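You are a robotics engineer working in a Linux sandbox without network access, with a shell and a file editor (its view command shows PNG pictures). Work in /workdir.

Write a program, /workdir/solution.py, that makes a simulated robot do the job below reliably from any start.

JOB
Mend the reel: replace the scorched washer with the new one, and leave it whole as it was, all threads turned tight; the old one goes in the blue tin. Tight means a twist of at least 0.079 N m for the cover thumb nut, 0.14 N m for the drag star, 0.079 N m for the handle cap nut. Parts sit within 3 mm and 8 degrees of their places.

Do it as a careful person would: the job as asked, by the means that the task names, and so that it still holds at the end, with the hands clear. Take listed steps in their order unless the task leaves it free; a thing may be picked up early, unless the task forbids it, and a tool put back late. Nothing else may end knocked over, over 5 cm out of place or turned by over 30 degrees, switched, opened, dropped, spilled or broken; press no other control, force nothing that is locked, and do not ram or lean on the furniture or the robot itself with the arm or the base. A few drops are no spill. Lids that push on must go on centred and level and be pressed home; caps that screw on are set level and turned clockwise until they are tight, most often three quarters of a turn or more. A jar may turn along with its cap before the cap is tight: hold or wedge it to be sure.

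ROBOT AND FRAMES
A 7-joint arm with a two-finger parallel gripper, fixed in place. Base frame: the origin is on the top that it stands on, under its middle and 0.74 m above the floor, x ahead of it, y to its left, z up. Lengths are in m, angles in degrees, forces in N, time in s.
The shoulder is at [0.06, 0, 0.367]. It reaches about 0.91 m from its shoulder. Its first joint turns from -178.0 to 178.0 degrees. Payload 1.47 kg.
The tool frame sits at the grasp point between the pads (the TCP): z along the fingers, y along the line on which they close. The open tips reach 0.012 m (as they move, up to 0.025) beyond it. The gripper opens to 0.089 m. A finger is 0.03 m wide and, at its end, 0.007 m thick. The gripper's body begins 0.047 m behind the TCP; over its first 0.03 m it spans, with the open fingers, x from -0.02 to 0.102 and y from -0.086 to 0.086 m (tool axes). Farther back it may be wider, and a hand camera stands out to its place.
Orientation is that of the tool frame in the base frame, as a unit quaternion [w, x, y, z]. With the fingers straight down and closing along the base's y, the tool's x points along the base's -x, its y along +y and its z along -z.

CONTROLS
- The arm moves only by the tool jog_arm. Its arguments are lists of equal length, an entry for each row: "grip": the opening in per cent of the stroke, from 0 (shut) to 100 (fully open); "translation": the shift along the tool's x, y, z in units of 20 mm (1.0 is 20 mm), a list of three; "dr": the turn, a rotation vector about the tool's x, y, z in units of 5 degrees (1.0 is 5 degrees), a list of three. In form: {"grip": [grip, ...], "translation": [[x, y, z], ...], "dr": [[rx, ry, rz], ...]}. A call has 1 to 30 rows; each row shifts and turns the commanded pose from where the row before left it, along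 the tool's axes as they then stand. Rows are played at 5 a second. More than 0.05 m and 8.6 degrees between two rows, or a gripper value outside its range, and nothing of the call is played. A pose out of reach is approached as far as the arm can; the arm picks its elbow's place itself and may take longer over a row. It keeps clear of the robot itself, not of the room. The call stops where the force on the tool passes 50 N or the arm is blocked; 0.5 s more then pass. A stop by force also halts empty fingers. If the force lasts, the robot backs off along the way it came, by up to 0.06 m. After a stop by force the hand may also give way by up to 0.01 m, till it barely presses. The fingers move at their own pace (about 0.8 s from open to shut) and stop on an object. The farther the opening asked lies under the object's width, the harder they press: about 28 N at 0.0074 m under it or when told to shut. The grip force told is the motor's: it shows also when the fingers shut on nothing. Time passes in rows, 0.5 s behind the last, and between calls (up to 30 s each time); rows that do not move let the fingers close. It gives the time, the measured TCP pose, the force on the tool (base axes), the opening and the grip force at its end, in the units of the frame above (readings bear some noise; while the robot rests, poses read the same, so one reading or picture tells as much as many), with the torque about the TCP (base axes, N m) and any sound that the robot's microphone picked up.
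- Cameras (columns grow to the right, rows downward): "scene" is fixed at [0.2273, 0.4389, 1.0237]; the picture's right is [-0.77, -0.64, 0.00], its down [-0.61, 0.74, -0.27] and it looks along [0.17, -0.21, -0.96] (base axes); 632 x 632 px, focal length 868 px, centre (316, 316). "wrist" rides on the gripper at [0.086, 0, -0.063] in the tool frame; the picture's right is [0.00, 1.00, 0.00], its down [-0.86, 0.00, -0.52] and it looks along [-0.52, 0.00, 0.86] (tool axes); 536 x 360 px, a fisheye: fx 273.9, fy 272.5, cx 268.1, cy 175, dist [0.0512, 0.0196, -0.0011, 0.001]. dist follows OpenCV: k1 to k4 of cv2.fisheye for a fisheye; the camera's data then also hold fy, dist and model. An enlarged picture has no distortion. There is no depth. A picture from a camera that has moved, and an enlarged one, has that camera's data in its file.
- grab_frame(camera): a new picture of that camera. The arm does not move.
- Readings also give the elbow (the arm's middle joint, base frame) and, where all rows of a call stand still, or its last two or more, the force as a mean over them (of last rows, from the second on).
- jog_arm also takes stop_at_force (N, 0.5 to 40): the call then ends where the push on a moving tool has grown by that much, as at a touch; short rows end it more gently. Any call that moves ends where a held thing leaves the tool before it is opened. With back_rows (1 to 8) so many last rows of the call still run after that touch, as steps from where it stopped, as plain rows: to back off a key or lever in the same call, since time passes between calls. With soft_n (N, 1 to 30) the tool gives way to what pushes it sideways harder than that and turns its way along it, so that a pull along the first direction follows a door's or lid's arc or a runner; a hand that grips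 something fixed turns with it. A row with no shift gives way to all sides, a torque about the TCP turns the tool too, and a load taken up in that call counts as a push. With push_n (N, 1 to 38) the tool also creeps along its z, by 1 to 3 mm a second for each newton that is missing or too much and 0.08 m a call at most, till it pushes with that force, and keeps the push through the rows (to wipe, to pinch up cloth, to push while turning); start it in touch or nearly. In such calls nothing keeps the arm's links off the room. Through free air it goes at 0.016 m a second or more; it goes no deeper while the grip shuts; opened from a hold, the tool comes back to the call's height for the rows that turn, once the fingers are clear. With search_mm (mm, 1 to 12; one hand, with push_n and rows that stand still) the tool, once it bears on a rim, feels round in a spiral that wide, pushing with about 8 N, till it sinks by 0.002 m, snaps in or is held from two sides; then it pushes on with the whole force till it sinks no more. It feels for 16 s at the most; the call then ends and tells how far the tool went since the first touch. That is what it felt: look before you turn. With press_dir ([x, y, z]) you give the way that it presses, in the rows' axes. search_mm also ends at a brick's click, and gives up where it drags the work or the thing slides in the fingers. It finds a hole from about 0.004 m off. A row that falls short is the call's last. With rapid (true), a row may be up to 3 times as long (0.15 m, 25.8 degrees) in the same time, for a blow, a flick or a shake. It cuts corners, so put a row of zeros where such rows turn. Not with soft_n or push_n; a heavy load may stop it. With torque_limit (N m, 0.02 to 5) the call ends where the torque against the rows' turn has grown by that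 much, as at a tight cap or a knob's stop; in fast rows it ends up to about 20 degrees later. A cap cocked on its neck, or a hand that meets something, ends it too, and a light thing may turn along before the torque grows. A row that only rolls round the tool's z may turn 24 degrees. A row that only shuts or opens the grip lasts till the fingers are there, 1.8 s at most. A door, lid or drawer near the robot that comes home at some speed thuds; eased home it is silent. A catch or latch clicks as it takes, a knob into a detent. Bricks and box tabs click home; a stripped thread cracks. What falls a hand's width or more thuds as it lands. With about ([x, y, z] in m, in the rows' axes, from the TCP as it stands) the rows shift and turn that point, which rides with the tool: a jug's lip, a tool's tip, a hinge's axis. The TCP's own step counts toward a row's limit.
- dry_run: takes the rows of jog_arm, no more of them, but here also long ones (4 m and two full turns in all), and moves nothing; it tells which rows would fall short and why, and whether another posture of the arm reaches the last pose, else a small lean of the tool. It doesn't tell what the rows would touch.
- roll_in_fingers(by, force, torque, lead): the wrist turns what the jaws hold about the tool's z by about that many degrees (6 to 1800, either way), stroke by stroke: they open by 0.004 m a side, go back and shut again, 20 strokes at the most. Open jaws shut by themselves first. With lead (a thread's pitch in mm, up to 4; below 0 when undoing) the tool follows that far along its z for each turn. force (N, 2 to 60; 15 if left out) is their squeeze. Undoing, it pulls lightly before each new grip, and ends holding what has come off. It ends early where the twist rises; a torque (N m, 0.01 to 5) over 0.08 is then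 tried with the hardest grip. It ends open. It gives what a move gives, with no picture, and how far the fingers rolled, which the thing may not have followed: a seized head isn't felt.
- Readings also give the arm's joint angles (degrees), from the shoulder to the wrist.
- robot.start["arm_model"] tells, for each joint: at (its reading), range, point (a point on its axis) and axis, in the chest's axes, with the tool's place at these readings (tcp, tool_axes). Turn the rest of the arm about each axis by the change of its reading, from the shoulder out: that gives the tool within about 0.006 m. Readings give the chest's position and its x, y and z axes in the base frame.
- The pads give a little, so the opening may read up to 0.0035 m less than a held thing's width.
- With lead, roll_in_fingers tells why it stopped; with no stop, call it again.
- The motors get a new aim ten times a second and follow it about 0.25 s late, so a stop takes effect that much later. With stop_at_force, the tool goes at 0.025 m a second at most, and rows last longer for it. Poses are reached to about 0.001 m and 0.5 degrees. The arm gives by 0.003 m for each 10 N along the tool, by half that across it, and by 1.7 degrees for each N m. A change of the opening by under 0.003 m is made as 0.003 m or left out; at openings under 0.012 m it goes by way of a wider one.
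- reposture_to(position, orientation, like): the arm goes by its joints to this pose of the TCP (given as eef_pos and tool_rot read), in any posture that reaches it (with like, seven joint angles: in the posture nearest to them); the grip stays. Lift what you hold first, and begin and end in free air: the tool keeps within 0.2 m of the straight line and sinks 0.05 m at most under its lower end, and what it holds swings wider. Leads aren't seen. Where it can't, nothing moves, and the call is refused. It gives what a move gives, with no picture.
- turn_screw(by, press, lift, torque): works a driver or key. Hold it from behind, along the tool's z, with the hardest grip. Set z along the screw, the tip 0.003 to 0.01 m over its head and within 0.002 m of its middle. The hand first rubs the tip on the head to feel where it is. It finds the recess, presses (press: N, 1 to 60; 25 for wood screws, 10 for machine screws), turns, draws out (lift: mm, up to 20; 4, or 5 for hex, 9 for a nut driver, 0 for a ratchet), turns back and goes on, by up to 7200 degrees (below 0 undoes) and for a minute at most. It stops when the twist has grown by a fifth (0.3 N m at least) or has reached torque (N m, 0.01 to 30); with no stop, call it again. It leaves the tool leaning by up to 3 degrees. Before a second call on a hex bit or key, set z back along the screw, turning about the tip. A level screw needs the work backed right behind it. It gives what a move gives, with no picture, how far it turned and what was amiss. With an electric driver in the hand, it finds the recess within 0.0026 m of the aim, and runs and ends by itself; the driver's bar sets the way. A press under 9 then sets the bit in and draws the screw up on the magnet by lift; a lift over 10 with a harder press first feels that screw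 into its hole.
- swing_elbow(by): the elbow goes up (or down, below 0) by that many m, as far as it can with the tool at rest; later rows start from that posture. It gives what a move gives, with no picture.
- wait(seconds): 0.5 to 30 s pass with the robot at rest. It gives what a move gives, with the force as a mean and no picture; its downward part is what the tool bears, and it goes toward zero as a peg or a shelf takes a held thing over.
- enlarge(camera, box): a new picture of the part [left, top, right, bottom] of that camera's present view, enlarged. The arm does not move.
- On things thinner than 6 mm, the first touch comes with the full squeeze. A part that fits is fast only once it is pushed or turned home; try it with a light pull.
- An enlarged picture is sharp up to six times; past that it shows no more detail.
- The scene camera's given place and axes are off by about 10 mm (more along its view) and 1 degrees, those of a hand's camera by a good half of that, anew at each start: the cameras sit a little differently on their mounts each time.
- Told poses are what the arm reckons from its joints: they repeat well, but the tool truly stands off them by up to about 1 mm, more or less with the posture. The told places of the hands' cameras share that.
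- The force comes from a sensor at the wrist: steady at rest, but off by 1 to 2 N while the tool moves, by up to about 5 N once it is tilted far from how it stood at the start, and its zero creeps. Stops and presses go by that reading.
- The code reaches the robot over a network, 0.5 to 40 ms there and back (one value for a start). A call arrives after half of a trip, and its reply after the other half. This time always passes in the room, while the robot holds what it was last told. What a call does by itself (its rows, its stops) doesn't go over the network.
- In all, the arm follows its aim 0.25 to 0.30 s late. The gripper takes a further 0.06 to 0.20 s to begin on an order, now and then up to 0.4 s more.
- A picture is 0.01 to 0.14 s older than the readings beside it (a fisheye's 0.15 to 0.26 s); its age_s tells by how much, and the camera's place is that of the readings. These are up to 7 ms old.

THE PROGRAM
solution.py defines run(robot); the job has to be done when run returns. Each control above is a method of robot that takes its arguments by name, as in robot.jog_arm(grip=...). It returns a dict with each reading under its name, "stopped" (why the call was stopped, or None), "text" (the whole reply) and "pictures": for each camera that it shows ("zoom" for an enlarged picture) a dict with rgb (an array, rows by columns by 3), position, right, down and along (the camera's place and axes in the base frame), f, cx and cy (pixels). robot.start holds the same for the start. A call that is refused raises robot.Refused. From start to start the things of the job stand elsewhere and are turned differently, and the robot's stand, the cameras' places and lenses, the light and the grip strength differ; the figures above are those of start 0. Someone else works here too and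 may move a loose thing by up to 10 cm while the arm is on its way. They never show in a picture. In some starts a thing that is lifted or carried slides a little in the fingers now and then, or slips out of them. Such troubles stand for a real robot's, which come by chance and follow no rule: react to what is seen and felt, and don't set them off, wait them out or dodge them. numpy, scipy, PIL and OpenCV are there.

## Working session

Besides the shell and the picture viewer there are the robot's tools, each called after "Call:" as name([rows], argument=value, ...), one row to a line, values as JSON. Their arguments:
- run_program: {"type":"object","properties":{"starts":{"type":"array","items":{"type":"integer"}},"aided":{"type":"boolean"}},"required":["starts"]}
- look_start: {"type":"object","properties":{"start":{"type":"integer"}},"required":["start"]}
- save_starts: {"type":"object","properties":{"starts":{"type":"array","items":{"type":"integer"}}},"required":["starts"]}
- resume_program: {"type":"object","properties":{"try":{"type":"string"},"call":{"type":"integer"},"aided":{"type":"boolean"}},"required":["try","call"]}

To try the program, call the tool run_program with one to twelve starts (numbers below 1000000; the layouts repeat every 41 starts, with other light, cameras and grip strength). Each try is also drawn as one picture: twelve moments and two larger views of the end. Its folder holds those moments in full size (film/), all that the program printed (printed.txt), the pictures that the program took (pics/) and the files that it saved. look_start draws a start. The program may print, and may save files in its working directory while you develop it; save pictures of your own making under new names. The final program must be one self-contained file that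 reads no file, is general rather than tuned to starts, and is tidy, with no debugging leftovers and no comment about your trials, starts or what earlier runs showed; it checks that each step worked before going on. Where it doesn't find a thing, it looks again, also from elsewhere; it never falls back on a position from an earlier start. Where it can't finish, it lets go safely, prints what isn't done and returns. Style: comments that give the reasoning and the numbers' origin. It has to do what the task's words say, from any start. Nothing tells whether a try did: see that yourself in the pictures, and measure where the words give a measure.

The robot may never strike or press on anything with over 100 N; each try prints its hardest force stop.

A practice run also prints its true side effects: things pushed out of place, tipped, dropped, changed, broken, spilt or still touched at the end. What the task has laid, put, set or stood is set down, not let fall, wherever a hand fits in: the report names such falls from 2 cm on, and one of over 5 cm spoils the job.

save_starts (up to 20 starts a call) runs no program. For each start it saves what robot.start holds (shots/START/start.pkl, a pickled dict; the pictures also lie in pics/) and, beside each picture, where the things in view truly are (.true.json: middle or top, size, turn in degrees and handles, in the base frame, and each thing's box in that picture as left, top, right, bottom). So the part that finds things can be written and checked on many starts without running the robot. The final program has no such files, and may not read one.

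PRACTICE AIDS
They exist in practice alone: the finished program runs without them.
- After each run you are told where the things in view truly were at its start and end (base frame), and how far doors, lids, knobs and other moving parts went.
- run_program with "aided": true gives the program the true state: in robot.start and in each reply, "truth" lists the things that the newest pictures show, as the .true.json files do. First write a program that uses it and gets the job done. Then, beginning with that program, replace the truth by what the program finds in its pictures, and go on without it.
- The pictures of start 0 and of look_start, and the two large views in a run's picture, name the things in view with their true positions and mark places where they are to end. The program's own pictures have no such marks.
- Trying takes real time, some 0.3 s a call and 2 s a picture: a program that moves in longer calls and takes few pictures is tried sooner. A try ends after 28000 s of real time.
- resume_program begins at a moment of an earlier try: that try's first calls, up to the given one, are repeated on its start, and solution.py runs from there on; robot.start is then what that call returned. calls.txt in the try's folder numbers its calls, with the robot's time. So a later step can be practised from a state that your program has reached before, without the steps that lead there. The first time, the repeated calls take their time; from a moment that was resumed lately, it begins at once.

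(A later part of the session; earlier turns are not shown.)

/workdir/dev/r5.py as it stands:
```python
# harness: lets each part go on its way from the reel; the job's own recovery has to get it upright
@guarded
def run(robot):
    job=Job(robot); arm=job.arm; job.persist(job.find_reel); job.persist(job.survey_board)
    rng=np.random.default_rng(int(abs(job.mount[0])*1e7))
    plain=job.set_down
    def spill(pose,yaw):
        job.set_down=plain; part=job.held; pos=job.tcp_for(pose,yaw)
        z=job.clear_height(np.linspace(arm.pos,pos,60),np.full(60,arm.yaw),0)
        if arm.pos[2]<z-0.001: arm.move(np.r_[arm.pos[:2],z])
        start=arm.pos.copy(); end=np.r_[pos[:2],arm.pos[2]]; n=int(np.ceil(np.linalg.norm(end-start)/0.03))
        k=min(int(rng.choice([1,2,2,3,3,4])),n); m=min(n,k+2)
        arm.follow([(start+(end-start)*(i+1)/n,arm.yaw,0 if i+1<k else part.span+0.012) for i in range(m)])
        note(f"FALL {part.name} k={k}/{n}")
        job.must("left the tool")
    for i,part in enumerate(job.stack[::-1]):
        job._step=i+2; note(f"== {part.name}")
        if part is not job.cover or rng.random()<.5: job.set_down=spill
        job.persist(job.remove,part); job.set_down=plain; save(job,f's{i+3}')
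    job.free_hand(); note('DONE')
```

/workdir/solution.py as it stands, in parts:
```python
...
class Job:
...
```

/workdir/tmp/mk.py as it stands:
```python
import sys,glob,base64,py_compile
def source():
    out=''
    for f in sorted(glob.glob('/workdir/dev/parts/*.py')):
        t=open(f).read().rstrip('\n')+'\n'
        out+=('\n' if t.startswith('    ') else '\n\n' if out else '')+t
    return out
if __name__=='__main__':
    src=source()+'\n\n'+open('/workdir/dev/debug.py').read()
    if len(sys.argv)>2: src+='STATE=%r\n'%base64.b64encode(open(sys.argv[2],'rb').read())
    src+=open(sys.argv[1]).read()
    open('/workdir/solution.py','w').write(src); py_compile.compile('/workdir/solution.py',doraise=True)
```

Call:
resume_program(try="028_start8", call=364)

```text
start 8: the program ran to its end; ended at 1851 s after 473 calls; force stops 0; side effects: none; picture: runs/032_start8/film.png
truly, at the start (base frame, m): new washer middle [0.248, 0.304, 0.033], turned -135.0 degrees; reel side cover middle [0.449, 0.343, 0.103], turned -135.0 degrees; drag sleeve middle [0.43, 0.324, 0.112], turned -135.0 degrees; reel handle middle [0.418, 0.312, 0.159], turned -135.0 degrees; cover thumb nut middle [0.439, 0.384, 0.112], turned -135.0 degrees; cover thumb nut middle [0.49, 0.333, 0.112], turned -135.0 degrees; drag star middle [0.43, 0.324, 0.129], turned -135.0 degrees; handle cap nut middle [0.43, 0.324, 0.151], turned -135.0 degrees; tin top [0.156, 0.212, 0.022], turned -135.0 degrees; trolling reel frame middle [0.45, 0.341, 0.086], turned -135.0 degrees; reel project board middle [0.421, 0.371, 0.018], turned -135.0 degrees; blue tin middle [0.156, 0.212, 0.029], turned -135.0 degrees
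truly, at the end (base frame, m): new washer middle [0.248, 0.304, 0.033], turned -135.0 degrees; reel side cover middle [0.451, 0.343, 0.103], turned -127.0 degrees; drag sleeve middle [0.403, 0.497, 0.03], turned -44.0 degrees; reel handle middle [0.397, 0.449, 0.039], turned -157.0 degrees; cover thumb nut middle [0.479, 0.508, 0.025], turned -96.0 degrees; cover thumb nut middle [0.377, 0.189, 0.025], turned -128.0 degrees; drag star middle [0.324, 0.249, 0.023], turned 144.0 degrees; handle cap nut middle [0.301, 0.372, 0.025], turned -129.0 degrees; scorched washer middle [0.434, 0.322, 0.097], turned -127.0 degrees; tin top [0.156, 0.212, 0.022], turned -135.0 degrees; trolling reel frame middle [0.452, 0.342, 0.086], turned -127.0 degrees; reel project board middle [0.421, 0.371, 0.018], turned -135.0 degrees; reel leaflet middle [0.704, 0.212, 0.133], turned -140.0 degrees
the cover thumb nut slipped out of the fingers
```

```bash
cd /workdir; grep -v "    lie\|saved\|fetch c" runs/032_start8/log.txt | cut -c1-110 | head -70
```

```text
== recover handle
  comb handle 1,1 0.68 [76.121 71.981 18.   ]
FOUND handle c=376 [76.565 72.263 28.238] tilt 82 base [0.447 0.238 0.028]
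  way 7 [ 21.394 -42.216  -0.071] span 0.0224 release 40
  stand 0.025 60 40 None [  -5.923 -145.42    55.562]
  stood 0.1 c=394 t=853 p=(-26.7,-144.6) foot=14.4 e=(0.6,-0.8,-0.0) yaw=60.0 w=22.6 F=(1.5,0.1,0.5) Tz=0.14 
FOUND handle c=408 [ -37.351 -112.551   39.413] tilt 1 base [0.398 0.449 0.039]
== recover drag star
  comb drag star 1,-1 0.56 [  62.666 -118.598   18.   ]
FOUND drag star c=418 [  62.656 -117.784   30.771] tilt 163 base [0.323 0.383 0.031]
  way 30 [-11.533 -52.977   0.246] span 0.055799999999999995 release 40
  stand 0.025 -120 40 None [154.082 -24.377  50.296]
  stood -0.3 c=444 t=970 p=(148.9,-48.0) foot=35.3 e=(-0.3,0.5,0.0) yaw=-120.0 w=56.2 F=(1.8,-0.4,-0.2) Tz=-0.
FOUND drag star c=461 [154.763 -22.033  23.294] tilt 1 base [0.325 0.25  0.023]
== recover sleeve
  comb sleeve 2,1 0.54 [158.489  33.47   18.   ]
FOUND sleeve c=474 [157.714  27.322  24.693] tilt 89 base [0.357 0.213 0.025]
  way 228 [-133.177   -4.448    0.   ] span 0.0135 release 2
  stand 0.025 -120 2 -56 [217.128  40.151  46.397]
  stood -0.5 c=493 t=1103 p=(221.3,6.2) foot=24.5 e=(-0.2,0.3,-0.0) yaw=-120.2 w=14.0 F=(1.8,-0.0,0.5) Tz=0.0 
FOUND sleeve c=510 [212.529  31.852  23.975] tilt 90 base [0.322 0.171 0.024]
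  way 35 [-120.349  -59.741    0.   ] span 0.0135 release 30
  stand 0.025 60 30 None [ -81.862 -162.221   47.432]
  stood -0.1 c=532 t=1194 p=(-105.1,-148.8) foot=12.6 e=(-0.2,-0.0,-0.0) yaw=59.9 w=14.0 F=(1.3,0.5,0.5) Tz=0.
FOUND sleeve c=546 [ -75.667 -142.214   29.634] tilt 1 base [0.404 0.497 0.03 ]
== recover cover thumb nut
  comb cover thumb nut 0,-1 0.53 [ 27.141 -72.547  18.   ]
FOUND cover thumb nut c=556 [ 29.942 -73.107  26.998] tilt 128 base [0.378 0.374 0.027]
  way 439 [126.55   0.     0.  ] span 0.018 release 0
  stand 0.01 120 0.0 44 [165.026  67.764  47.967]
  stood -0.3 c=593 t=1290 p=(174.0,41.0) foot=30.7 e=(-0.0,-0.1,0.0) yaw=120.1 w=17.9 F=(1.8,0.9,-0.3) Tz=-0.0
FOUND cover thumb nut c=607 [160.673  73.382  26.242] tilt 129 base [0.388 0.178 0.026]
  way 231 [16.758 -4.069  0.   ] span 0.0156 release 40
  stand 0.01 -120 40 -56 [216.51  -39.832  47.56 ]
  stood -0.5 c=627 t=1378 p=(208.8,-72.7) foot=30.3 e=(0.2,0.4,0.0) yaw=-120.1 w=16.0 F=(1.5,0.1,-0.4) Tz=-0.1
FOUND cover thumb nut c=644 [211.72  -45.875  24.948] tilt 91 base [0.268 0.227 0.025]
  way 24 [55.406  1.237 -0.   ] span 0.0156 release -62
  stand 0.025 -90 -62 None [162.053  48.176  43.794]
  !! DROP cover thumb nut at [   0.164    0.035    0.077 -171.2  ] c=664 t=1450 p=(168.2,23.1) tip=73.2 e=(0.0
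  !! TROUBLE the cover thumb nut slipped out of the fingers c=664 t=1450 p=(168.2,23.1) tip=73.2 e=(0.0,0.0,0.
  comb cover thumb nut 2,0 0.60 [165.517  27.155  18.   ]
FOUND cover thumb nut c=677 [165.897  27.862  23.039] tilt 175 base [0.352 0.207 0.023]
  way 293 [ 14.355 -49.576   1.895] span 0.0156 release 38
  stand 0.01 0 38 -56 [215.188  40.373  47.292]
  stood -0.1 c=694 t=1527 p=(219.0,6.2) foot=27.4 e=(-0.5,-0.2,0.0) yaw=0.1 w=16.0 F=(1.3,1.0,-0.7) Tz=-0.1 
FOUND cover thumb nut c=710 [234.613  49.903  25.462] tilt 90 base [0.319 0.143 0.025]
  way 23 [ 2.117 -0.01  -0.   ] span 0.0156 release -62
  stand 0.025 -90 -62 None [162.1    48.173  43.818]
  stood 0.1 c=732 t=1604 p=(168.2,22.4) foot=23.5 e=(0.1,0.2,-0.0) yaw=-90.2 w=16.0 F=(1.5,0.4,-0.1) Tz=0.16 
FOUND cover thumb nut c=748 [159.356  58.049  24.141] tilt 1 base [0.378 0.19  0.024]
== recover cover thumb nut
  comb cover thumb nut 0,0 0.80 [-37.988 -26.414 106.   ]
FOUND cover thumb nut c=758 [-37.464 -26.582 111.97 ] tilt 177 base [0.458 0.388 0.112]
  way 266 [145.453 -61.941  -1.736] span 0.0156 release 32
  way 271 [-21.1    51.844  -0.   ] span 0.0156 release -42
  way 271 [145.176 -56.943  -1.497] span 0.0156 release 36
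  way 271 [-7.165 51.944 -1.324] span 0.0156 release -42
  way 271 [131.389 -57.233  -2.915] span 0.0156 release 36
  way 272 [-35.036  51.944   1.324] span 0.0156 release -42
  way 277 [-21.1    41.844  -0.   ] span 0.0156 release -52
  way 277 [144.964 -51.944  -1.324] span 0.0156 release 40
  way 277 [130.975 -52.238  -2.576] span 0.0156 release 40
  way 277 [116.875 -52.71   -3.684] span 0.0156 release 40
  stand 0.01 -120 40 -56 [216.352 -30.825  47.56 ]
  stood -0.8 c=788 t=1727 p=(209.4,-64.0) foot=27.6 e=(-0.4,0.2,-0.0) yaw=-120.3 w=16.0 F=(2.1,-0.0,-0.3) Tz=-
FOUND cover thumb nut c=805 [201.392 -47.917  25.148] tilt 90 base [0.273 0.235 0.025]
  way 42 [-124.096  -60.312    0.   ] span 0.0156 release 8
  stand 0.025 -60 8 None [-142.394  -89.434   45.495]
  stood -0.2 c=822 t=1818 p=(-154.0,-67.0) foot=19.2 e=(-0.4,0.7,-0.0) yaw=-60.1 w=16.0 F=(1.8,-0.3,-0.5) Tz=-
FOUND cover thumb nut c=836 [-137.949  -96.212   24.098] tilt 2 base [0.481 0.508 0.024]
```

```bash
cd /workdir && python3 tmp/mk.py dev/r5.py; cp -r dev/parts dev/parts_v4
```

```text
(no output)
```

Call:
run_program(starts=[0,1,2,3,4,5,6,7,9,10,11,12])

```text
start 0: the program ran to its end; ended at 209 s after 100 calls; force stops 0; side effects: none; picture: runs/033_start0/film.png
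truly, at the start (base frame, m): new washer middle [0.283, 0.269, 0.033], turned -135.0 degrees; reel side cover middle [0.484, 0.307, 0.103], turned -135.0 degrees; drag sleeve middle [0.465, 0.288, 0.112], turned -135.0 degrees; reel handle middle [0.453, 0.276, 0.159], turned -135.0 degrees; cover thumb nut middle [0.475, 0.348, 0.112], turned -135.0 degrees; cover thumb nut middle [0.525, 0.298, 0.112], turned -135.0 degrees; drag star middle [0.465, 0.288, 0.129], turned -135.0 degrees; handle cap nut middle [0.465, 0.288, 0.151], turned -135.0 degrees; tin top [0.191, 0.177, 0.022], turned -135.0 degrees; blue tin middle [0.191, 0.177, 0.029], turned -135.0 degrees
truly, at the end (base frame, m): new washer middle [0.283, 0.269, 0.033], turned -135.0 degrees; reel side cover middle [0.484, 0.308, 0.103], turned -136.0 degrees; drag sleeve middle [0.464, 0.289, 0.112], turned -136.0 degrees; reel handle middle [0.452, 0.277, 0.159], turned -136.0 degrees; cover thumb nut middle [0.474, 0.349, 0.112], turned -136.0 degrees; cover thumb nut middle [0.525, 0.297, 0.112], turned -136.0 degrees; drag star middle [0.464, 0.289, 0.129], turned -136.0 degrees; handle cap nut middle [0.383, 0.288, 0.026], turned -109.0 degrees; tin top [0.191, 0.177, 0.022], turned -135.0 degrees; trolling reel frame middle [0.485, 0.306, 0.086], turned -136.0 degrees; reel project board middle [0.456, 0.336, 0.018], turned -135.0 degrees; blue tin middle [0.191, 0.177, 0.029], turned -135.0 degrees; reel leaflet middle [0.641, 0.067, 0.133], turned -146.0 degrees
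FAILED PicklingError("Can't pickle <class '<run_path>.Job'>: import of module '<run_path>' failed")

start 1: the program ran to its end; ended at 204 s after 102 calls; force stops 0; side effects: none; picture: runs/033_start1/film.png
truly, at the start (base frame, m): new washer middle [0.233, -0.247, 0.033], turned 135.0 degrees; reel side cover middle [0.272, -0.449, 0.103], turned 135.0 degrees; reel handle middle [0.241, -0.418, 0.159], turned 135.0 degrees; cover thumb nut middle [0.313, -0.439, 0.112], turned 135.0 degrees; cover thumb nut middle [0.263, -0.49, 0.112], turned 135.0 degrees; drag star middle [0.253, -0.43, 0.129], turned 135.0 degrees; handle cap nut middle [0.253, -0.43, 0.151], turned 135.0 degrees; tin top [0.141, -0.156, 0.022], turned 135.0 degrees; trolling reel frame middle [0.271, -0.45, 0.086], turned 135.0 degrees; reel project board middle [0.301, -0.421, 0.018], turned 135.0 degrees; reel leaflet middle [0.125, -0.649, 0.133], turned 138.0 degrees
truly, at the end (base frame, m): new washer middle [0.233, -0.247, 0.033], turned 135.0 degrees; reel side cover middle [0.272, -0.448, 0.103], turned 135.0 degrees; drag sleeve middle [0.254, -0.429, 0.112], turned 135.0 degrees; reel handle middle [0.242, -0.418, 0.159], turned 135.0 degrees; cover thumb nut middle [0.313, -0.438, 0.112], turned 135.0 degrees; cover thumb nut middle [0.263, -0.49, 0.112], turned 135.0 degrees; drag star middle [0.253, -0.429, 0.129], turned 135.0 degrees; handle cap nut middle [0.278, -0.359, 0.025], turned 132.0 degrees; tin top [0.142, -0.156, 0.022], turned 135.0 degrees; trolling reel frame middle [0.271, -0.45, 0.086], turned 135.0 degrees; reel project board middle [0.301, -0.421, 0.018], turned 135.0 degrees; blue tin middle [0.142, -0.156, 0.029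], turned 135.0 degrees; reel leaflet middle [0.125, -0.649, 0.133], turned 138.0 degrees
FAILED PicklingError("Can't pickle <class '<run_path>.Job'>: import of module '<run_path>' failed")

start 2: the program ran to its end; ended at 217 s after 113 calls; force stops 0; side effects: none; picture: runs/033_start2/film.png
truly, at the start (base frame, m): new washer middle [0.304, -0.247, 0.033], turned 135.0 degrees; reel side cover middle [0.343, -0.449, 0.103], turned 135.0 degrees; drag sleeve middle [0.324, -0.43, 0.112], turned 135.0 degrees; reel handle middle [0.312, -0.418, 0.159], turned 135.0 degrees; cover thumb nut middle [0.384, -0.439, 0.112], turned 135.0 degrees; cover thumb nut middle [0.333, -0.49, 0.112], turned 135.0 degrees; drag star middle [0.324, -0.43, 0.129], turned 135.0 degrees; handle cap nut middle [0.324, -0.43, 0.151], turned 135.0 degrees; tin top [0.212, -0.155, 0.022], turned 135.0 degrees; trolling reel frame middle [0.342, -0.45, 0.086], turned 135.0 degrees; reel project board middle [0.371, -0.421, 0.018], turned 135.0 degrees
truly, at the end (base frame, m): new washer middle [0.304, -0.247, 0.033], turned 135.0 degrees; reel side cover middle [0.343, -0.448, 0.103], turned 136.0 degrees; drag sleeve middle [0.324, -0.429, 0.112], turned 135.0 degrees; reel handle middle [0.312, -0.418, 0.159], turned 135.0 degrees; cover thumb nut middle [0.384, -0.438, 0.112], turned 136.0 degrees; cover thumb nut middle [0.334, -0.49, 0.112], turned 136.0 degrees; drag star middle [0.324, -0.43, 0.129], turned 136.0 degrees; handle cap nut middle [0.342, -0.374, 0.025], turned -153.0 degrees; tin top [0.212, -0.156, 0.022], turned 135.0 degrees; trolling reel frame middle [0.342, -0.45, 0.086], turned 136.0 degrees; reel project board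 middle [0.371, -0.421, 0.018], turned 135.0 degrees; blue tin middle [0.212, -0.156, 0.029], turned 135.0 degrees; reel leaflet middle [0.156, -0.668, 0.133], turned 117.0 degrees
FAILED PicklingError("Can't pickle <class '<run_path>.Job'>: import of module '<run_path>' failed")

start 3: the program ran to its end; ended at 209 s after 106 calls; force stops 0; side effects: none; picture: runs/033_start3/film.png
truly, at the start (base frame, m): new washer middle [0.39, 0.04, 0.033], turned 180.0 degrees; reel side cover middle [0.56, -0.075, 0.103], turned 180.0 degrees; drag sleeve middle [0.533, -0.075, 0.112], turned -180.0 degrees; reel handle middle [0.516, -0.075, 0.159], turned 180.0 degrees; cover thumb nut middle [0.582, -0.039, 0.112], turned 180.0 degrees; cover thumb nut middle [0.582, -0.111, 0.112], turned 180.0 degrees; drag star middle [0.533, -0.075, 0.129], turned 180.0 degrees; handle cap nut middle [0.533, -0.075, 0.151], turned 180.0 degrees; tin top [0.26, 0.04, 0.022], turned -180.0 degrees; blue tin middle [0.26, 0.04, 0.029], turned -180.0 degrees
truly, at the end (base frame, m): new washer middle [0.39, 0.04, 0.033], turned 180.0 degrees; reel side cover middle [0.559, -0.075, 0.103], turned 180.0 degrees; drag sleeve middle [0.533, -0.075, 0.112], turned -180.0 degrees; reel handle middle [0.516, -0.075, 0.159], turned 180.0 degrees; cover thumb nut middle [0.582, -0.039, 0.112], turned 180.0 degrees; cover thumb nut middle [0.581, -0.111, 0.112], turned 180.0 degrees; drag star middle [0.532, -0.075, 0.129], turned 180.0 degrees; handle cap nut middle [0.509, -0.026, 0.025], turned 166.0 degrees; tin top [0.26, 0.04, 0.022], turned -180.0 degrees; trolling reel frame middle [0.559, -0.077, 0.086], turned 180.0 degrees; reel project board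 middle [0.56, -0.035, 0.018], turned -180.0 degrees; blue tin middle [0.26, 0.04, 0.029], turned -180.0 degrees; reel leaflet middle [0.481, -0.333, 0.133], turned 172.0 degrees
FAILED PicklingError("Can't pickle <class '<run_path>.Job'>: import of module '<run_path>' failed")

start 4: the program ran to its end; ended at 213 s after 105 calls; force stops 0; side effects: none; picture: runs/033_start4/film.png
truly, at the start (base frame, m): new washer middle [0.39, 0.04, 0.033], turned 180.0 degrees; reel side cover middle [0.56, -0.075, 0.103], turned 180.0 degrees; reel handle middle [0.516, -0.075, 0.159], turned 180.0 degrees; cover thumb nut middle [0.582, -0.039, 0.112], turned 180.0 degrees; cover thumb nut middle [0.582, -0.111, 0.112], turned 180.0 degrees; drag star middle [0.533, -0.075, 0.129], turned 180.0 degrees; handle cap nut middle [0.533, -0.075, 0.151], turned 180.0 degrees; tin top [0.26, 0.04, 0.022], turned -180.0 degrees; trolling reel frame middle [0.56, -0.077, 0.086], turned 180.0 degrees; reel leaflet middle [0.579, -0.351, 0.133], turned -168.0 degrees; reel project board middle [0.56, -0.035, 0.018], turned -180.0 degrees; blue tin middle [0.26, 0.04, 0.029], turned -180.0 degrees
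truly, at the end (base frame, m): new washer middle [0.39, 0.04, 0.033], turned 180.0 degrees; reel side cover middle [0.56, -0.075, 0.103], turned -180.0 degrees; drag sleeve middle [0.533, -0.075, 0.112], turned -180.0 degrees; reel handle middle [0.516, -0.075, 0.159], turned -180.0 degrees; cover thumb nut middle [0.581, -0.039, 0.112], turned -180.0 degrees; cover thumb nut middle [0.582, -0.111, 0.112], turned -180.0 degrees; drag star middle [0.533, -0.075, 0.129], turned -180.0 degrees; handle cap nut middle [0.41, -0.013, 0.025], turned -170.0 degrees; tin top [0.26, 0.04, 0.022], turned -180.0 degrees; trolling reel frame middle [0.56, -0.077, 0.086], turned -180.0 degrees; reel project board middle [0.56, -0.035, 0.018], turned -180.0 degrees; blue tin middle [0.26, 0.04, 0.029], turned -180.0 degrees; reel leaflet middle [0.579, -0.351, 0.133], turned -168.0 degrees
FAILED PicklingError("Can't pickle <class '<run_path>.Job'>: import of module '<run_path>' failed")

start 5: the program ran to its end; ended at 203 s after 102 calls; force stops 0; side effects: none; picture: runs/033_start5/film.png
truly, at the start (base frame, m): new washer middle [0.283, 0.269, 0.033], turned -135.0 degrees; reel side cover middle [0.484, 0.308, 0.103], turned -135.0 degrees; reel handle middle [0.453, 0.277, 0.159], turned -135.0 degrees; cover thumb nut middle [0.474, 0.349, 0.112], turned -135.0 degrees; cover thumb nut middle [0.525, 0.298, 0.112], turned -135.0 degrees; drag star middle [0.465, 0.288, 0.129], turned -135.0 degrees; handle cap nut middle [0.465, 0.288, 0.151], turned -135.0 degrees; tin top [0.191, 0.177, 0.022], turned -135.0 degrees; trolling reel frame middle [0.486, 0.306, 0.086], turned -135.0 degrees; reel project board middle [0.456, 0.336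, 0.018], turned -135.0 degrees; blue tin middle [0.191, 0.177, 0.029], turned -135.0 degrees; reel leaflet middle [0.753, 0.2, 0.133], turned -128.0 degrees
truly, at the end (base frame, m): new washer middle [0.283, 0.269, 0.033], turned -135.0 degrees; reel side cover middle [0.484, 0.307, 0.103], turned -135.0 degrees; drag sleeve middle [0.465, 0.288, 0.112], turned -135.0 degrees; reel handle middle [0.453, 0.276, 0.159], turned -135.0 degrees; cover thumb nut middle [0.474, 0.348, 0.112], turned -135.0 degrees; cover thumb nut middle [0.525, 0.297, 0.112], turned -135.0 degrees; drag star middle [0.465, 0.288, 0.129], turned -135.0 degrees; handle cap nut middle [0.442, 0.502, 0.025], turned 151.0 degrees; tin top [0.191, 0.177, 0.022], turned -135.0 degrees; trolling reel frame middle [0.486, 0.306, 0.086], turned -135.0 degrees; reel project board middle [0.456, 0.336, 0.018], turned -135.0 degrees; blue tin middle [0.191, 0.177, 0.029], turned -135.0 degrees; reel leaflet middle [0.753, 0.2, 0.133], turned -128.0 degrees
FAILED PicklingError("Can't pickle <class '<run_path>.Job'>: import of module '<run_path>' failed")

start 6: the program ran to its end; ended at 216 s after 113 calls; force stops 0; side effects: none; picture: runs/033_start6/film.png
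truly, at the start (base frame, m): new washer middle [0.283, 0.269, 0.033], turned -135.0 degrees; reel side cover middle [0.484, 0.307, 0.103], turned -135.0 degrees; drag sleeve middle [0.465, 0.288, 0.112], turned -135.0 degrees; reel handle middle [0.453, 0.276, 0.159], turned -135.0 degrees; cover thumb nut middle [0.475, 0.348, 0.112], turned -135.0 degrees; cover thumb nut middle [0.525, 0.298, 0.112], turned -135.0 degrees; drag star middle [0.465, 0.288, 0.129], turned -135.0 degrees; handle cap nut middle [0.465, 0.288, 0.151], turned -135.0 degrees; tin top [0.191, 0.177, 0.022], turned -135.0 degrees; reel leaflet middle [0.63, 0.11, 0.133], turned -137.0 degrees; trolling reel frame middle [0.486, 0.306, 0.086], turned -135.0 degrees; reel project board middle [0.456, 0.336, 0.018], turned -135.0 degrees; blue tin middle [0.191, 0.177, 0.029], turned -135.0 degrees
truly, at the end (base frame, m): new washer middle [0.283, 0.269, 0.033], turned -135.0 degrees; reel side cover middle [0.484, 0.307, 0.103], turned -135.0 degrees; drag sleeve middle [0.465, 0.289, 0.112], turned -135.0 degrees; reel handle middle [0.453, 0.277, 0.159], turned -135.0 degrees; cover thumb nut middle [0.474, 0.348, 0.112], turned -135.0 degrees; cover thumb nut middle [0.525, 0.298, 0.112], turned -135.0 degrees; drag star middle [0.465, 0.288, 0.129], turned -135.0 degrees; handle cap nut middle [0.396, 0.332, 0.025], turned -89.0 degrees; tin top [0.191, 0.177, 0.022], turned -135.0 degrees; trolling reel frame middle [0.485, 0.306, 0.086], turned -135.0 degrees; reel project board middle [0.456, 0.336, 0.018], turned -135.0 degrees; blue tin middle [0.191, 0.177, 0.029], turned -135.0 degrees; reel leaflet middle [0.63, 0.11, 0.133], turned -137.0 degrees
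FAILED PicklingError("Can't pickle <class '<run_path>.Job'>: import of module '<run_path>' failed")

start 7: the program ran to its end; ended at 212 s after 108 calls; force stops 0; side effects: none; picture: runs/033_start7/film.png
truly, at the start (base frame, m): new washer middle [0.269, -0.283, 0.033], turned 135.0 degrees; reel side cover middle [0.308, -0.484, 0.103], turned 135.0 degrees; reel handle middle [0.277, -0.453, 0.159], turned 135.0 degrees; cover thumb nut middle [0.349, -0.474, 0.112], turned 135.0 degrees; cover thumb nut middle [0.298, -0.525, 0.112], turned 135.0 degrees; drag star middle [0.289, -0.465, 0.129], turned 135.0 degrees; handle cap nut middle [0.289, -0.465, 0.151], turned 135.0 degrees; tin top [0.177, -0.191, 0.022], turned 135.0 degrees; trolling reel frame middle [0.306, -0.486, 0.086], turned 135.0 degrees; blue tin middle [0.177, -0.191, 0.029], turned 135.0 degrees; reel project board middle [0.336, -0.456, 0.018], turned 135.0 degrees
truly, at the end (base frame, m): new washer middle [0.269, -0.283, 0.033], turned 135.0 degrees; reel side cover middle [0.308, -0.484, 0.103], turned 135.0 degrees; drag sleeve middle [0.29, -0.465, 0.112], turned 135.0 degrees; reel handle middle [0.278, -0.453, 0.159], turned 135.0 degrees; cover thumb nut middle [0.349, -0.474, 0.112], turned 135.0 degrees; cover thumb nut middle [0.298, -0.525, 0.112], turned 135.0 degrees; drag star middle [0.289, -0.465, 0.129], turned 135.0 degrees; handle cap nut middle [0.318, -0.386, 0.025], turned -37.0 degrees; tin top [0.177, -0.191, 0.022], turned 135.0 degrees; trolling reel frame middle [0.307, -0.485, 0.086], turned 135.0 degrees; reel project board middle [0.336, -0.456, 0.018], turned 135.0 degrees; blue tin middle [0.177, -0.191, 0.029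], turned 135.0 degrees; reel leaflet middle [0.152, -0.715, 0.133], turned 137.0 degrees
FAILED PicklingError("Can't pickle <class '<run_path>.Job'>: import of module '<run_path>' failed")

start 9: the program ran to its end; ended at 218 s after 115 calls; force stops 0; side effects: none; picture: runs/033_start9/film.png
truly, at the start (base frame, m): new washer middle [0.269, -0.283, 0.033], turned 135.0 degrees; reel side cover middle [0.308, -0.484, 0.103], turned 135.0 degrees; reel handle middle [0.277, -0.453, 0.159], turned 135.0 degrees; cover thumb nut middle [0.349, -0.474, 0.112], turned 135.0 degrees; cover thumb nut middle [0.298, -0.525, 0.112], turned 135.0 degrees; drag star middle [0.289, -0.465, 0.129], turned 135.0 degrees; handle cap nut middle [0.289, -0.465, 0.151], turned 135.0 degrees; tin top [0.177, -0.191, 0.022], turned 135.0 degrees; reel leaflet middle [0.128, -0.697, 0.133], turned 145.0 degrees; trolling reel frame middle [0.306, -0.486, 0.086], turned 135.0 degrees
truly, at the end (base frame, m): new washer middle [0.269, -0.283, 0.033], turned 135.0 degrees; reel side cover middle [0.308, -0.484, 0.103], turned 134.0 degrees; drag sleeve middle [0.29, -0.465, 0.112], turned 134.0 degrees; reel handle middle [0.278, -0.452, 0.159], turned 135.0 degrees; cover thumb nut middle [0.35, -0.475, 0.112], turned 134.0 degrees; cover thumb nut middle [0.298, -0.525, 0.112], turned 134.0 degrees; drag star middle [0.29, -0.465, 0.129], turned 134.0 degrees; handle cap nut middle [0.31, -0.399, 0.025], turned 158.0 degrees; tin top [0.177, -0.191, 0.022], turned 135.0 degrees; trolling reel frame middle [0.307, -0.485, 0.086], turned 134.0 degrees; reel project board middle [0.336, -0.456, 0.018], turned 135.0 degrees; blue tin middle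 [0.177, -0.191, 0.029], turned 135.0 degrees; reel leaflet middle [0.128, -0.697, 0.133], turned 145.0 degrees
FAILED PicklingError("Can't pickle <class '<run_path>.Job'>: import of module '<run_path>' failed")

start 10: the program ran to its end; ended at 218 s after 106 calls; force stops 0; side effects: none; picture: runs/033_start10/film.png
truly, at the start (base frame, m): new washer middle [0.269, -0.283, 0.033], turned 135.0 degrees; reel side cover middle [0.308, -0.484, 0.103], turned 135.0 degrees; drag sleeve middle [0.289, -0.465, 0.112], turned 135.0 degrees; reel handle middle [0.277, -0.453, 0.159], turned 135.0 degrees; cover thumb nut middle [0.349, -0.474, 0.112], turned 135.0 degrees; cover thumb nut middle [0.298, -0.525, 0.112], turned 135.0 degrees; drag star middle [0.289, -0.465, 0.129], turned 135.0 degrees; handle cap nut middle [0.289, -0.465, 0.151], turned 135.0 degrees; tin top [0.177, -0.191, 0.022], turned 135.0 degrees; trolling reel frame middle [0.306, -0.486, 0.086], turned 135.0 degrees; reel project board middle [0.336, -0.456, 0.018], turned 135.0 degrees; blue tin middle [0.177, -0.191, 0.029], turned 135.0 degrees; reel leaflet middle [0.165, -0.711, 0.133], turned 127.0 degrees
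truly, at the end (base frame, m): new washer middle [0.269, -0.283, 0.033], turned 135.0 degrees; reel side cover middle [0.307, -0.484, 0.103], turned 134.0 degrees; drag sleeve middle [0.289, -0.464, 0.112], turned 134.0 degrees; reel handle middle [0.276, -0.452, 0.159], turned 134.0 degrees; cover thumb nut middle [0.349, -0.475, 0.112], turned 134.0 degrees; cover thumb nut middle [0.297, -0.525, 0.112], turned 134.0 degrees; drag star middle [0.289, -0.464, 0.129], turned 134.0 degrees; handle cap nut middle [0.295, -0.425, 0.026], turned 17.0 degrees; tin top [0.177, -0.191, 0.022], turned 135.0 degrees; trolling reel frame middle [0.306, -0.485, 0.086], turned 134.0 degrees; reel project board middle [0.336, -0.456, 0.018], turned 135.0 degrees; blue tin middle [0.177, -0.191, 0.029], turned 135.0 degrees; reel leaflet middle [0.165, -0.711, 0.133], turned 127.0 degrees
FAILED PicklingError("Can't pickle <class '<run_path>.Job'>: import of module '<run_path>' failed")

start 11: the program ran to its end; ended at 215 s after 110 calls; force stops 0; side effects: none; picture: runs/033_start11/film.png
truly, at the start (base frame, m): new washer middle [0.269, -0.283, 0.033], turned 135.0 degrees; reel side cover middle [0.308, -0.484, 0.103], turned 135.0 degrees; reel handle middle [0.277, -0.453, 0.159], turned 135.0 degrees; cover thumb nut middle [0.349, -0.474, 0.112], turned 135.0 degrees; cover thumb nut middle [0.298, -0.525, 0.112], turned 135.0 degrees; drag star middle [0.289, -0.465, 0.129], turned 135.0 degrees; handle cap nut middle [0.289, -0.465, 0.151], turned 135.0 degrees; tin top [0.177, -0.191, 0.022], turned 135.0 degrees; trolling reel frame middle [0.306, -0.486, 0.086], turned 135.0 degrees; reel project board middle [0.336, -0.456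, 0.018], turned 135.0 degrees; blue tin middle [0.177, -0.191, 0.029], turned 135.0 degrees
truly, at the end (base frame, m): new washer middle [0.269, -0.283, 0.033], turned 135.0 degrees; reel side cover middle [0.308, -0.484, 0.103], turned 135.0 degrees; drag sleeve middle [0.29, -0.465, 0.112], turned 135.0 degrees; reel handle middle [0.278, -0.453, 0.159], turned 135.0 degrees; cover thumb nut middle [0.349, -0.474, 0.112], turned 135.0 degrees; cover thumb nut middle [0.298, -0.525, 0.112], turned 135.0 degrees; drag star middle [0.289, -0.465, 0.129], turned 135.0 degrees; handle cap nut middle [0.323, -0.375, 0.025], turned 122.0 degrees; tin top [0.177, -0.191, 0.022], turned 135.0 degrees; trolling reel frame middle [0.307, -0.485, 0.086], turned 135.0 degrees; reel project board middle [0.336, -0.456, 0.018], turned 135.0 degrees; blue tin middle [0.177, -0.191, 0.029], turned 135.0 degrees; reel leaflet middle [0.119, -0.691, 0.133], turned 140.0 degrees
FAILED PicklingError("Can't pickle <class '<run_path>.Job'>: import of module '<run_path>' failed")

start 12: the program ran to its end; ended at 221 s after 116 calls; force stops 0; side effects: none; picture: runs/033_start12/film.png
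truly, at the start (base frame, m): new washer middle [0.248, 0.304, 0.033], turned -135.0 degrees; reel side cover middle [0.449, 0.343, 0.103], turned -135.0 degrees; drag sleeve middle [0.43, 0.324, 0.112], turned -135.0 degrees; reel handle middle [0.418, 0.312, 0.159], turned -135.0 degrees; cover thumb nut middle [0.439, 0.384, 0.112], turned -135.0 degrees; cover thumb nut middle [0.49, 0.333, 0.112], turned -135.0 degrees; drag star middle [0.43, 0.324, 0.129], turned -135.0 degrees; handle cap nut middle [0.43, 0.324, 0.151], turned -135.0 degrees; tin top [0.156, 0.212, 0.022], turned -135.0 degrees; reel leaflet middle [0.639, 0.142, 0.133], turned -130.0 degrees; trolling reel frame middle [0.45, 0.341, 0.086], turned -135.0 degrees
truly, at the end (base frame, m): new washer middle [0.248, 0.304, 0.033], turned -135.0 degrees; reel side cover middle [0.449, 0.343, 0.103], turned -135.0 degrees; drag sleeve middle [0.429, 0.324, 0.112], turned -135.0 degrees; reel handle middle [0.418, 0.312, 0.159], turned -135.0 degrees; cover thumb nut middle [0.438, 0.384, 0.112], turned -135.0 degrees; cover thumb nut middle [0.49, 0.333, 0.112], turned -135.0 degrees; drag star middle [0.43, 0.324, 0.129], turned -135.0 degrees; handle cap nut middle [0.232, 0.418, 0.009], turned -179.0 degrees; tin top [0.156, 0.212, 0.022], turned -135.0 degrees; trolling reel frame middle [0.45, 0.342, 0.086], turned -135.0 degrees; reel project board middle [0.421, 0.371, 0.018], turned -135.0 degrees; blue tin middle [0.156, 0.212, 0.029], turned -135.0 degrees; reel leaflet middle [0.639, 0.142, 0.133], turned -130.0 degrees
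FAILED PicklingError("Can't pickle <class '<run_path>.Job'>: import of module '<run_path>' failed")
```

```bash
cd /workdir && python3 - <<'E'
t=open('dev/r5.py').read()
t=t.replace("plain=job.set_down","plain=Job.set_down").replace("def spill(pose,yaw):","def spill(job,pose,yaw):").replace("job.set_down=","Job.set_down=")
open('dev/r5.py','w').write(t)
E
python3 tmp/mk.py dev/r5.py; tail -22 solution.py | cut -c1-120
```

```text
    note(f"FOUND {part.name} c={_calls[0]} {relative(job.board,np.r_[m,0])[:3]*1e3} tilt {tilt_of(pose):.0f} base {m}")
    if not any(job.arm.tilt): save(job,f'f{_calls[0]}')
# harness: lets each part go on its way from the reel; the job's own recovery has to get it upright
@guarded
def run(robot):
    job=Job(robot); arm=job.arm; job.persist(job.find_reel); job.persist(job.survey_board)
    rng=np.random.default_rng(int(abs(job.mount[0])*1e7))
    plain=Job.set_down
    def spill(job,pose,yaw):
        Job.set_down=plain; part=job.held; pos=job.tcp_for(pose,yaw)
        z=job.clear_height(np.linspace(arm.pos,pos,60),np.full(60,arm.yaw),0)
        if arm.pos[2]<z-0.001: arm.move(np.r_[arm.pos[:2],z])
        start=arm.pos.copy(); end=np.r_[pos[:2],arm.pos[2]]; n=int(np.ceil(np.linalg.norm(end-start)/0.03))
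        k=min(int(rng.choice([1,2,2,3,3,4])),n); m=min(n,k+2)
        arm.follow([(start+(end-start)*(i+1)/n,arm.yaw,0 if i+1<k else part.span+0.012) for i in range(m)])
        note(f"FALL {part.name} k={k}/{n}")
        job.must("left the tool")
    for i,part in enumerate(job.stack[::-1]):
        job._step=i+2; note(f"== {part.name}")
        if part is not job.cover or rng.random()<.5: Job.set_down=spill
        job.persist(job.remove,part); Job.set_down=plain; save(job,f's{i+3}')
    job.free_hand(); note('DONE')
```

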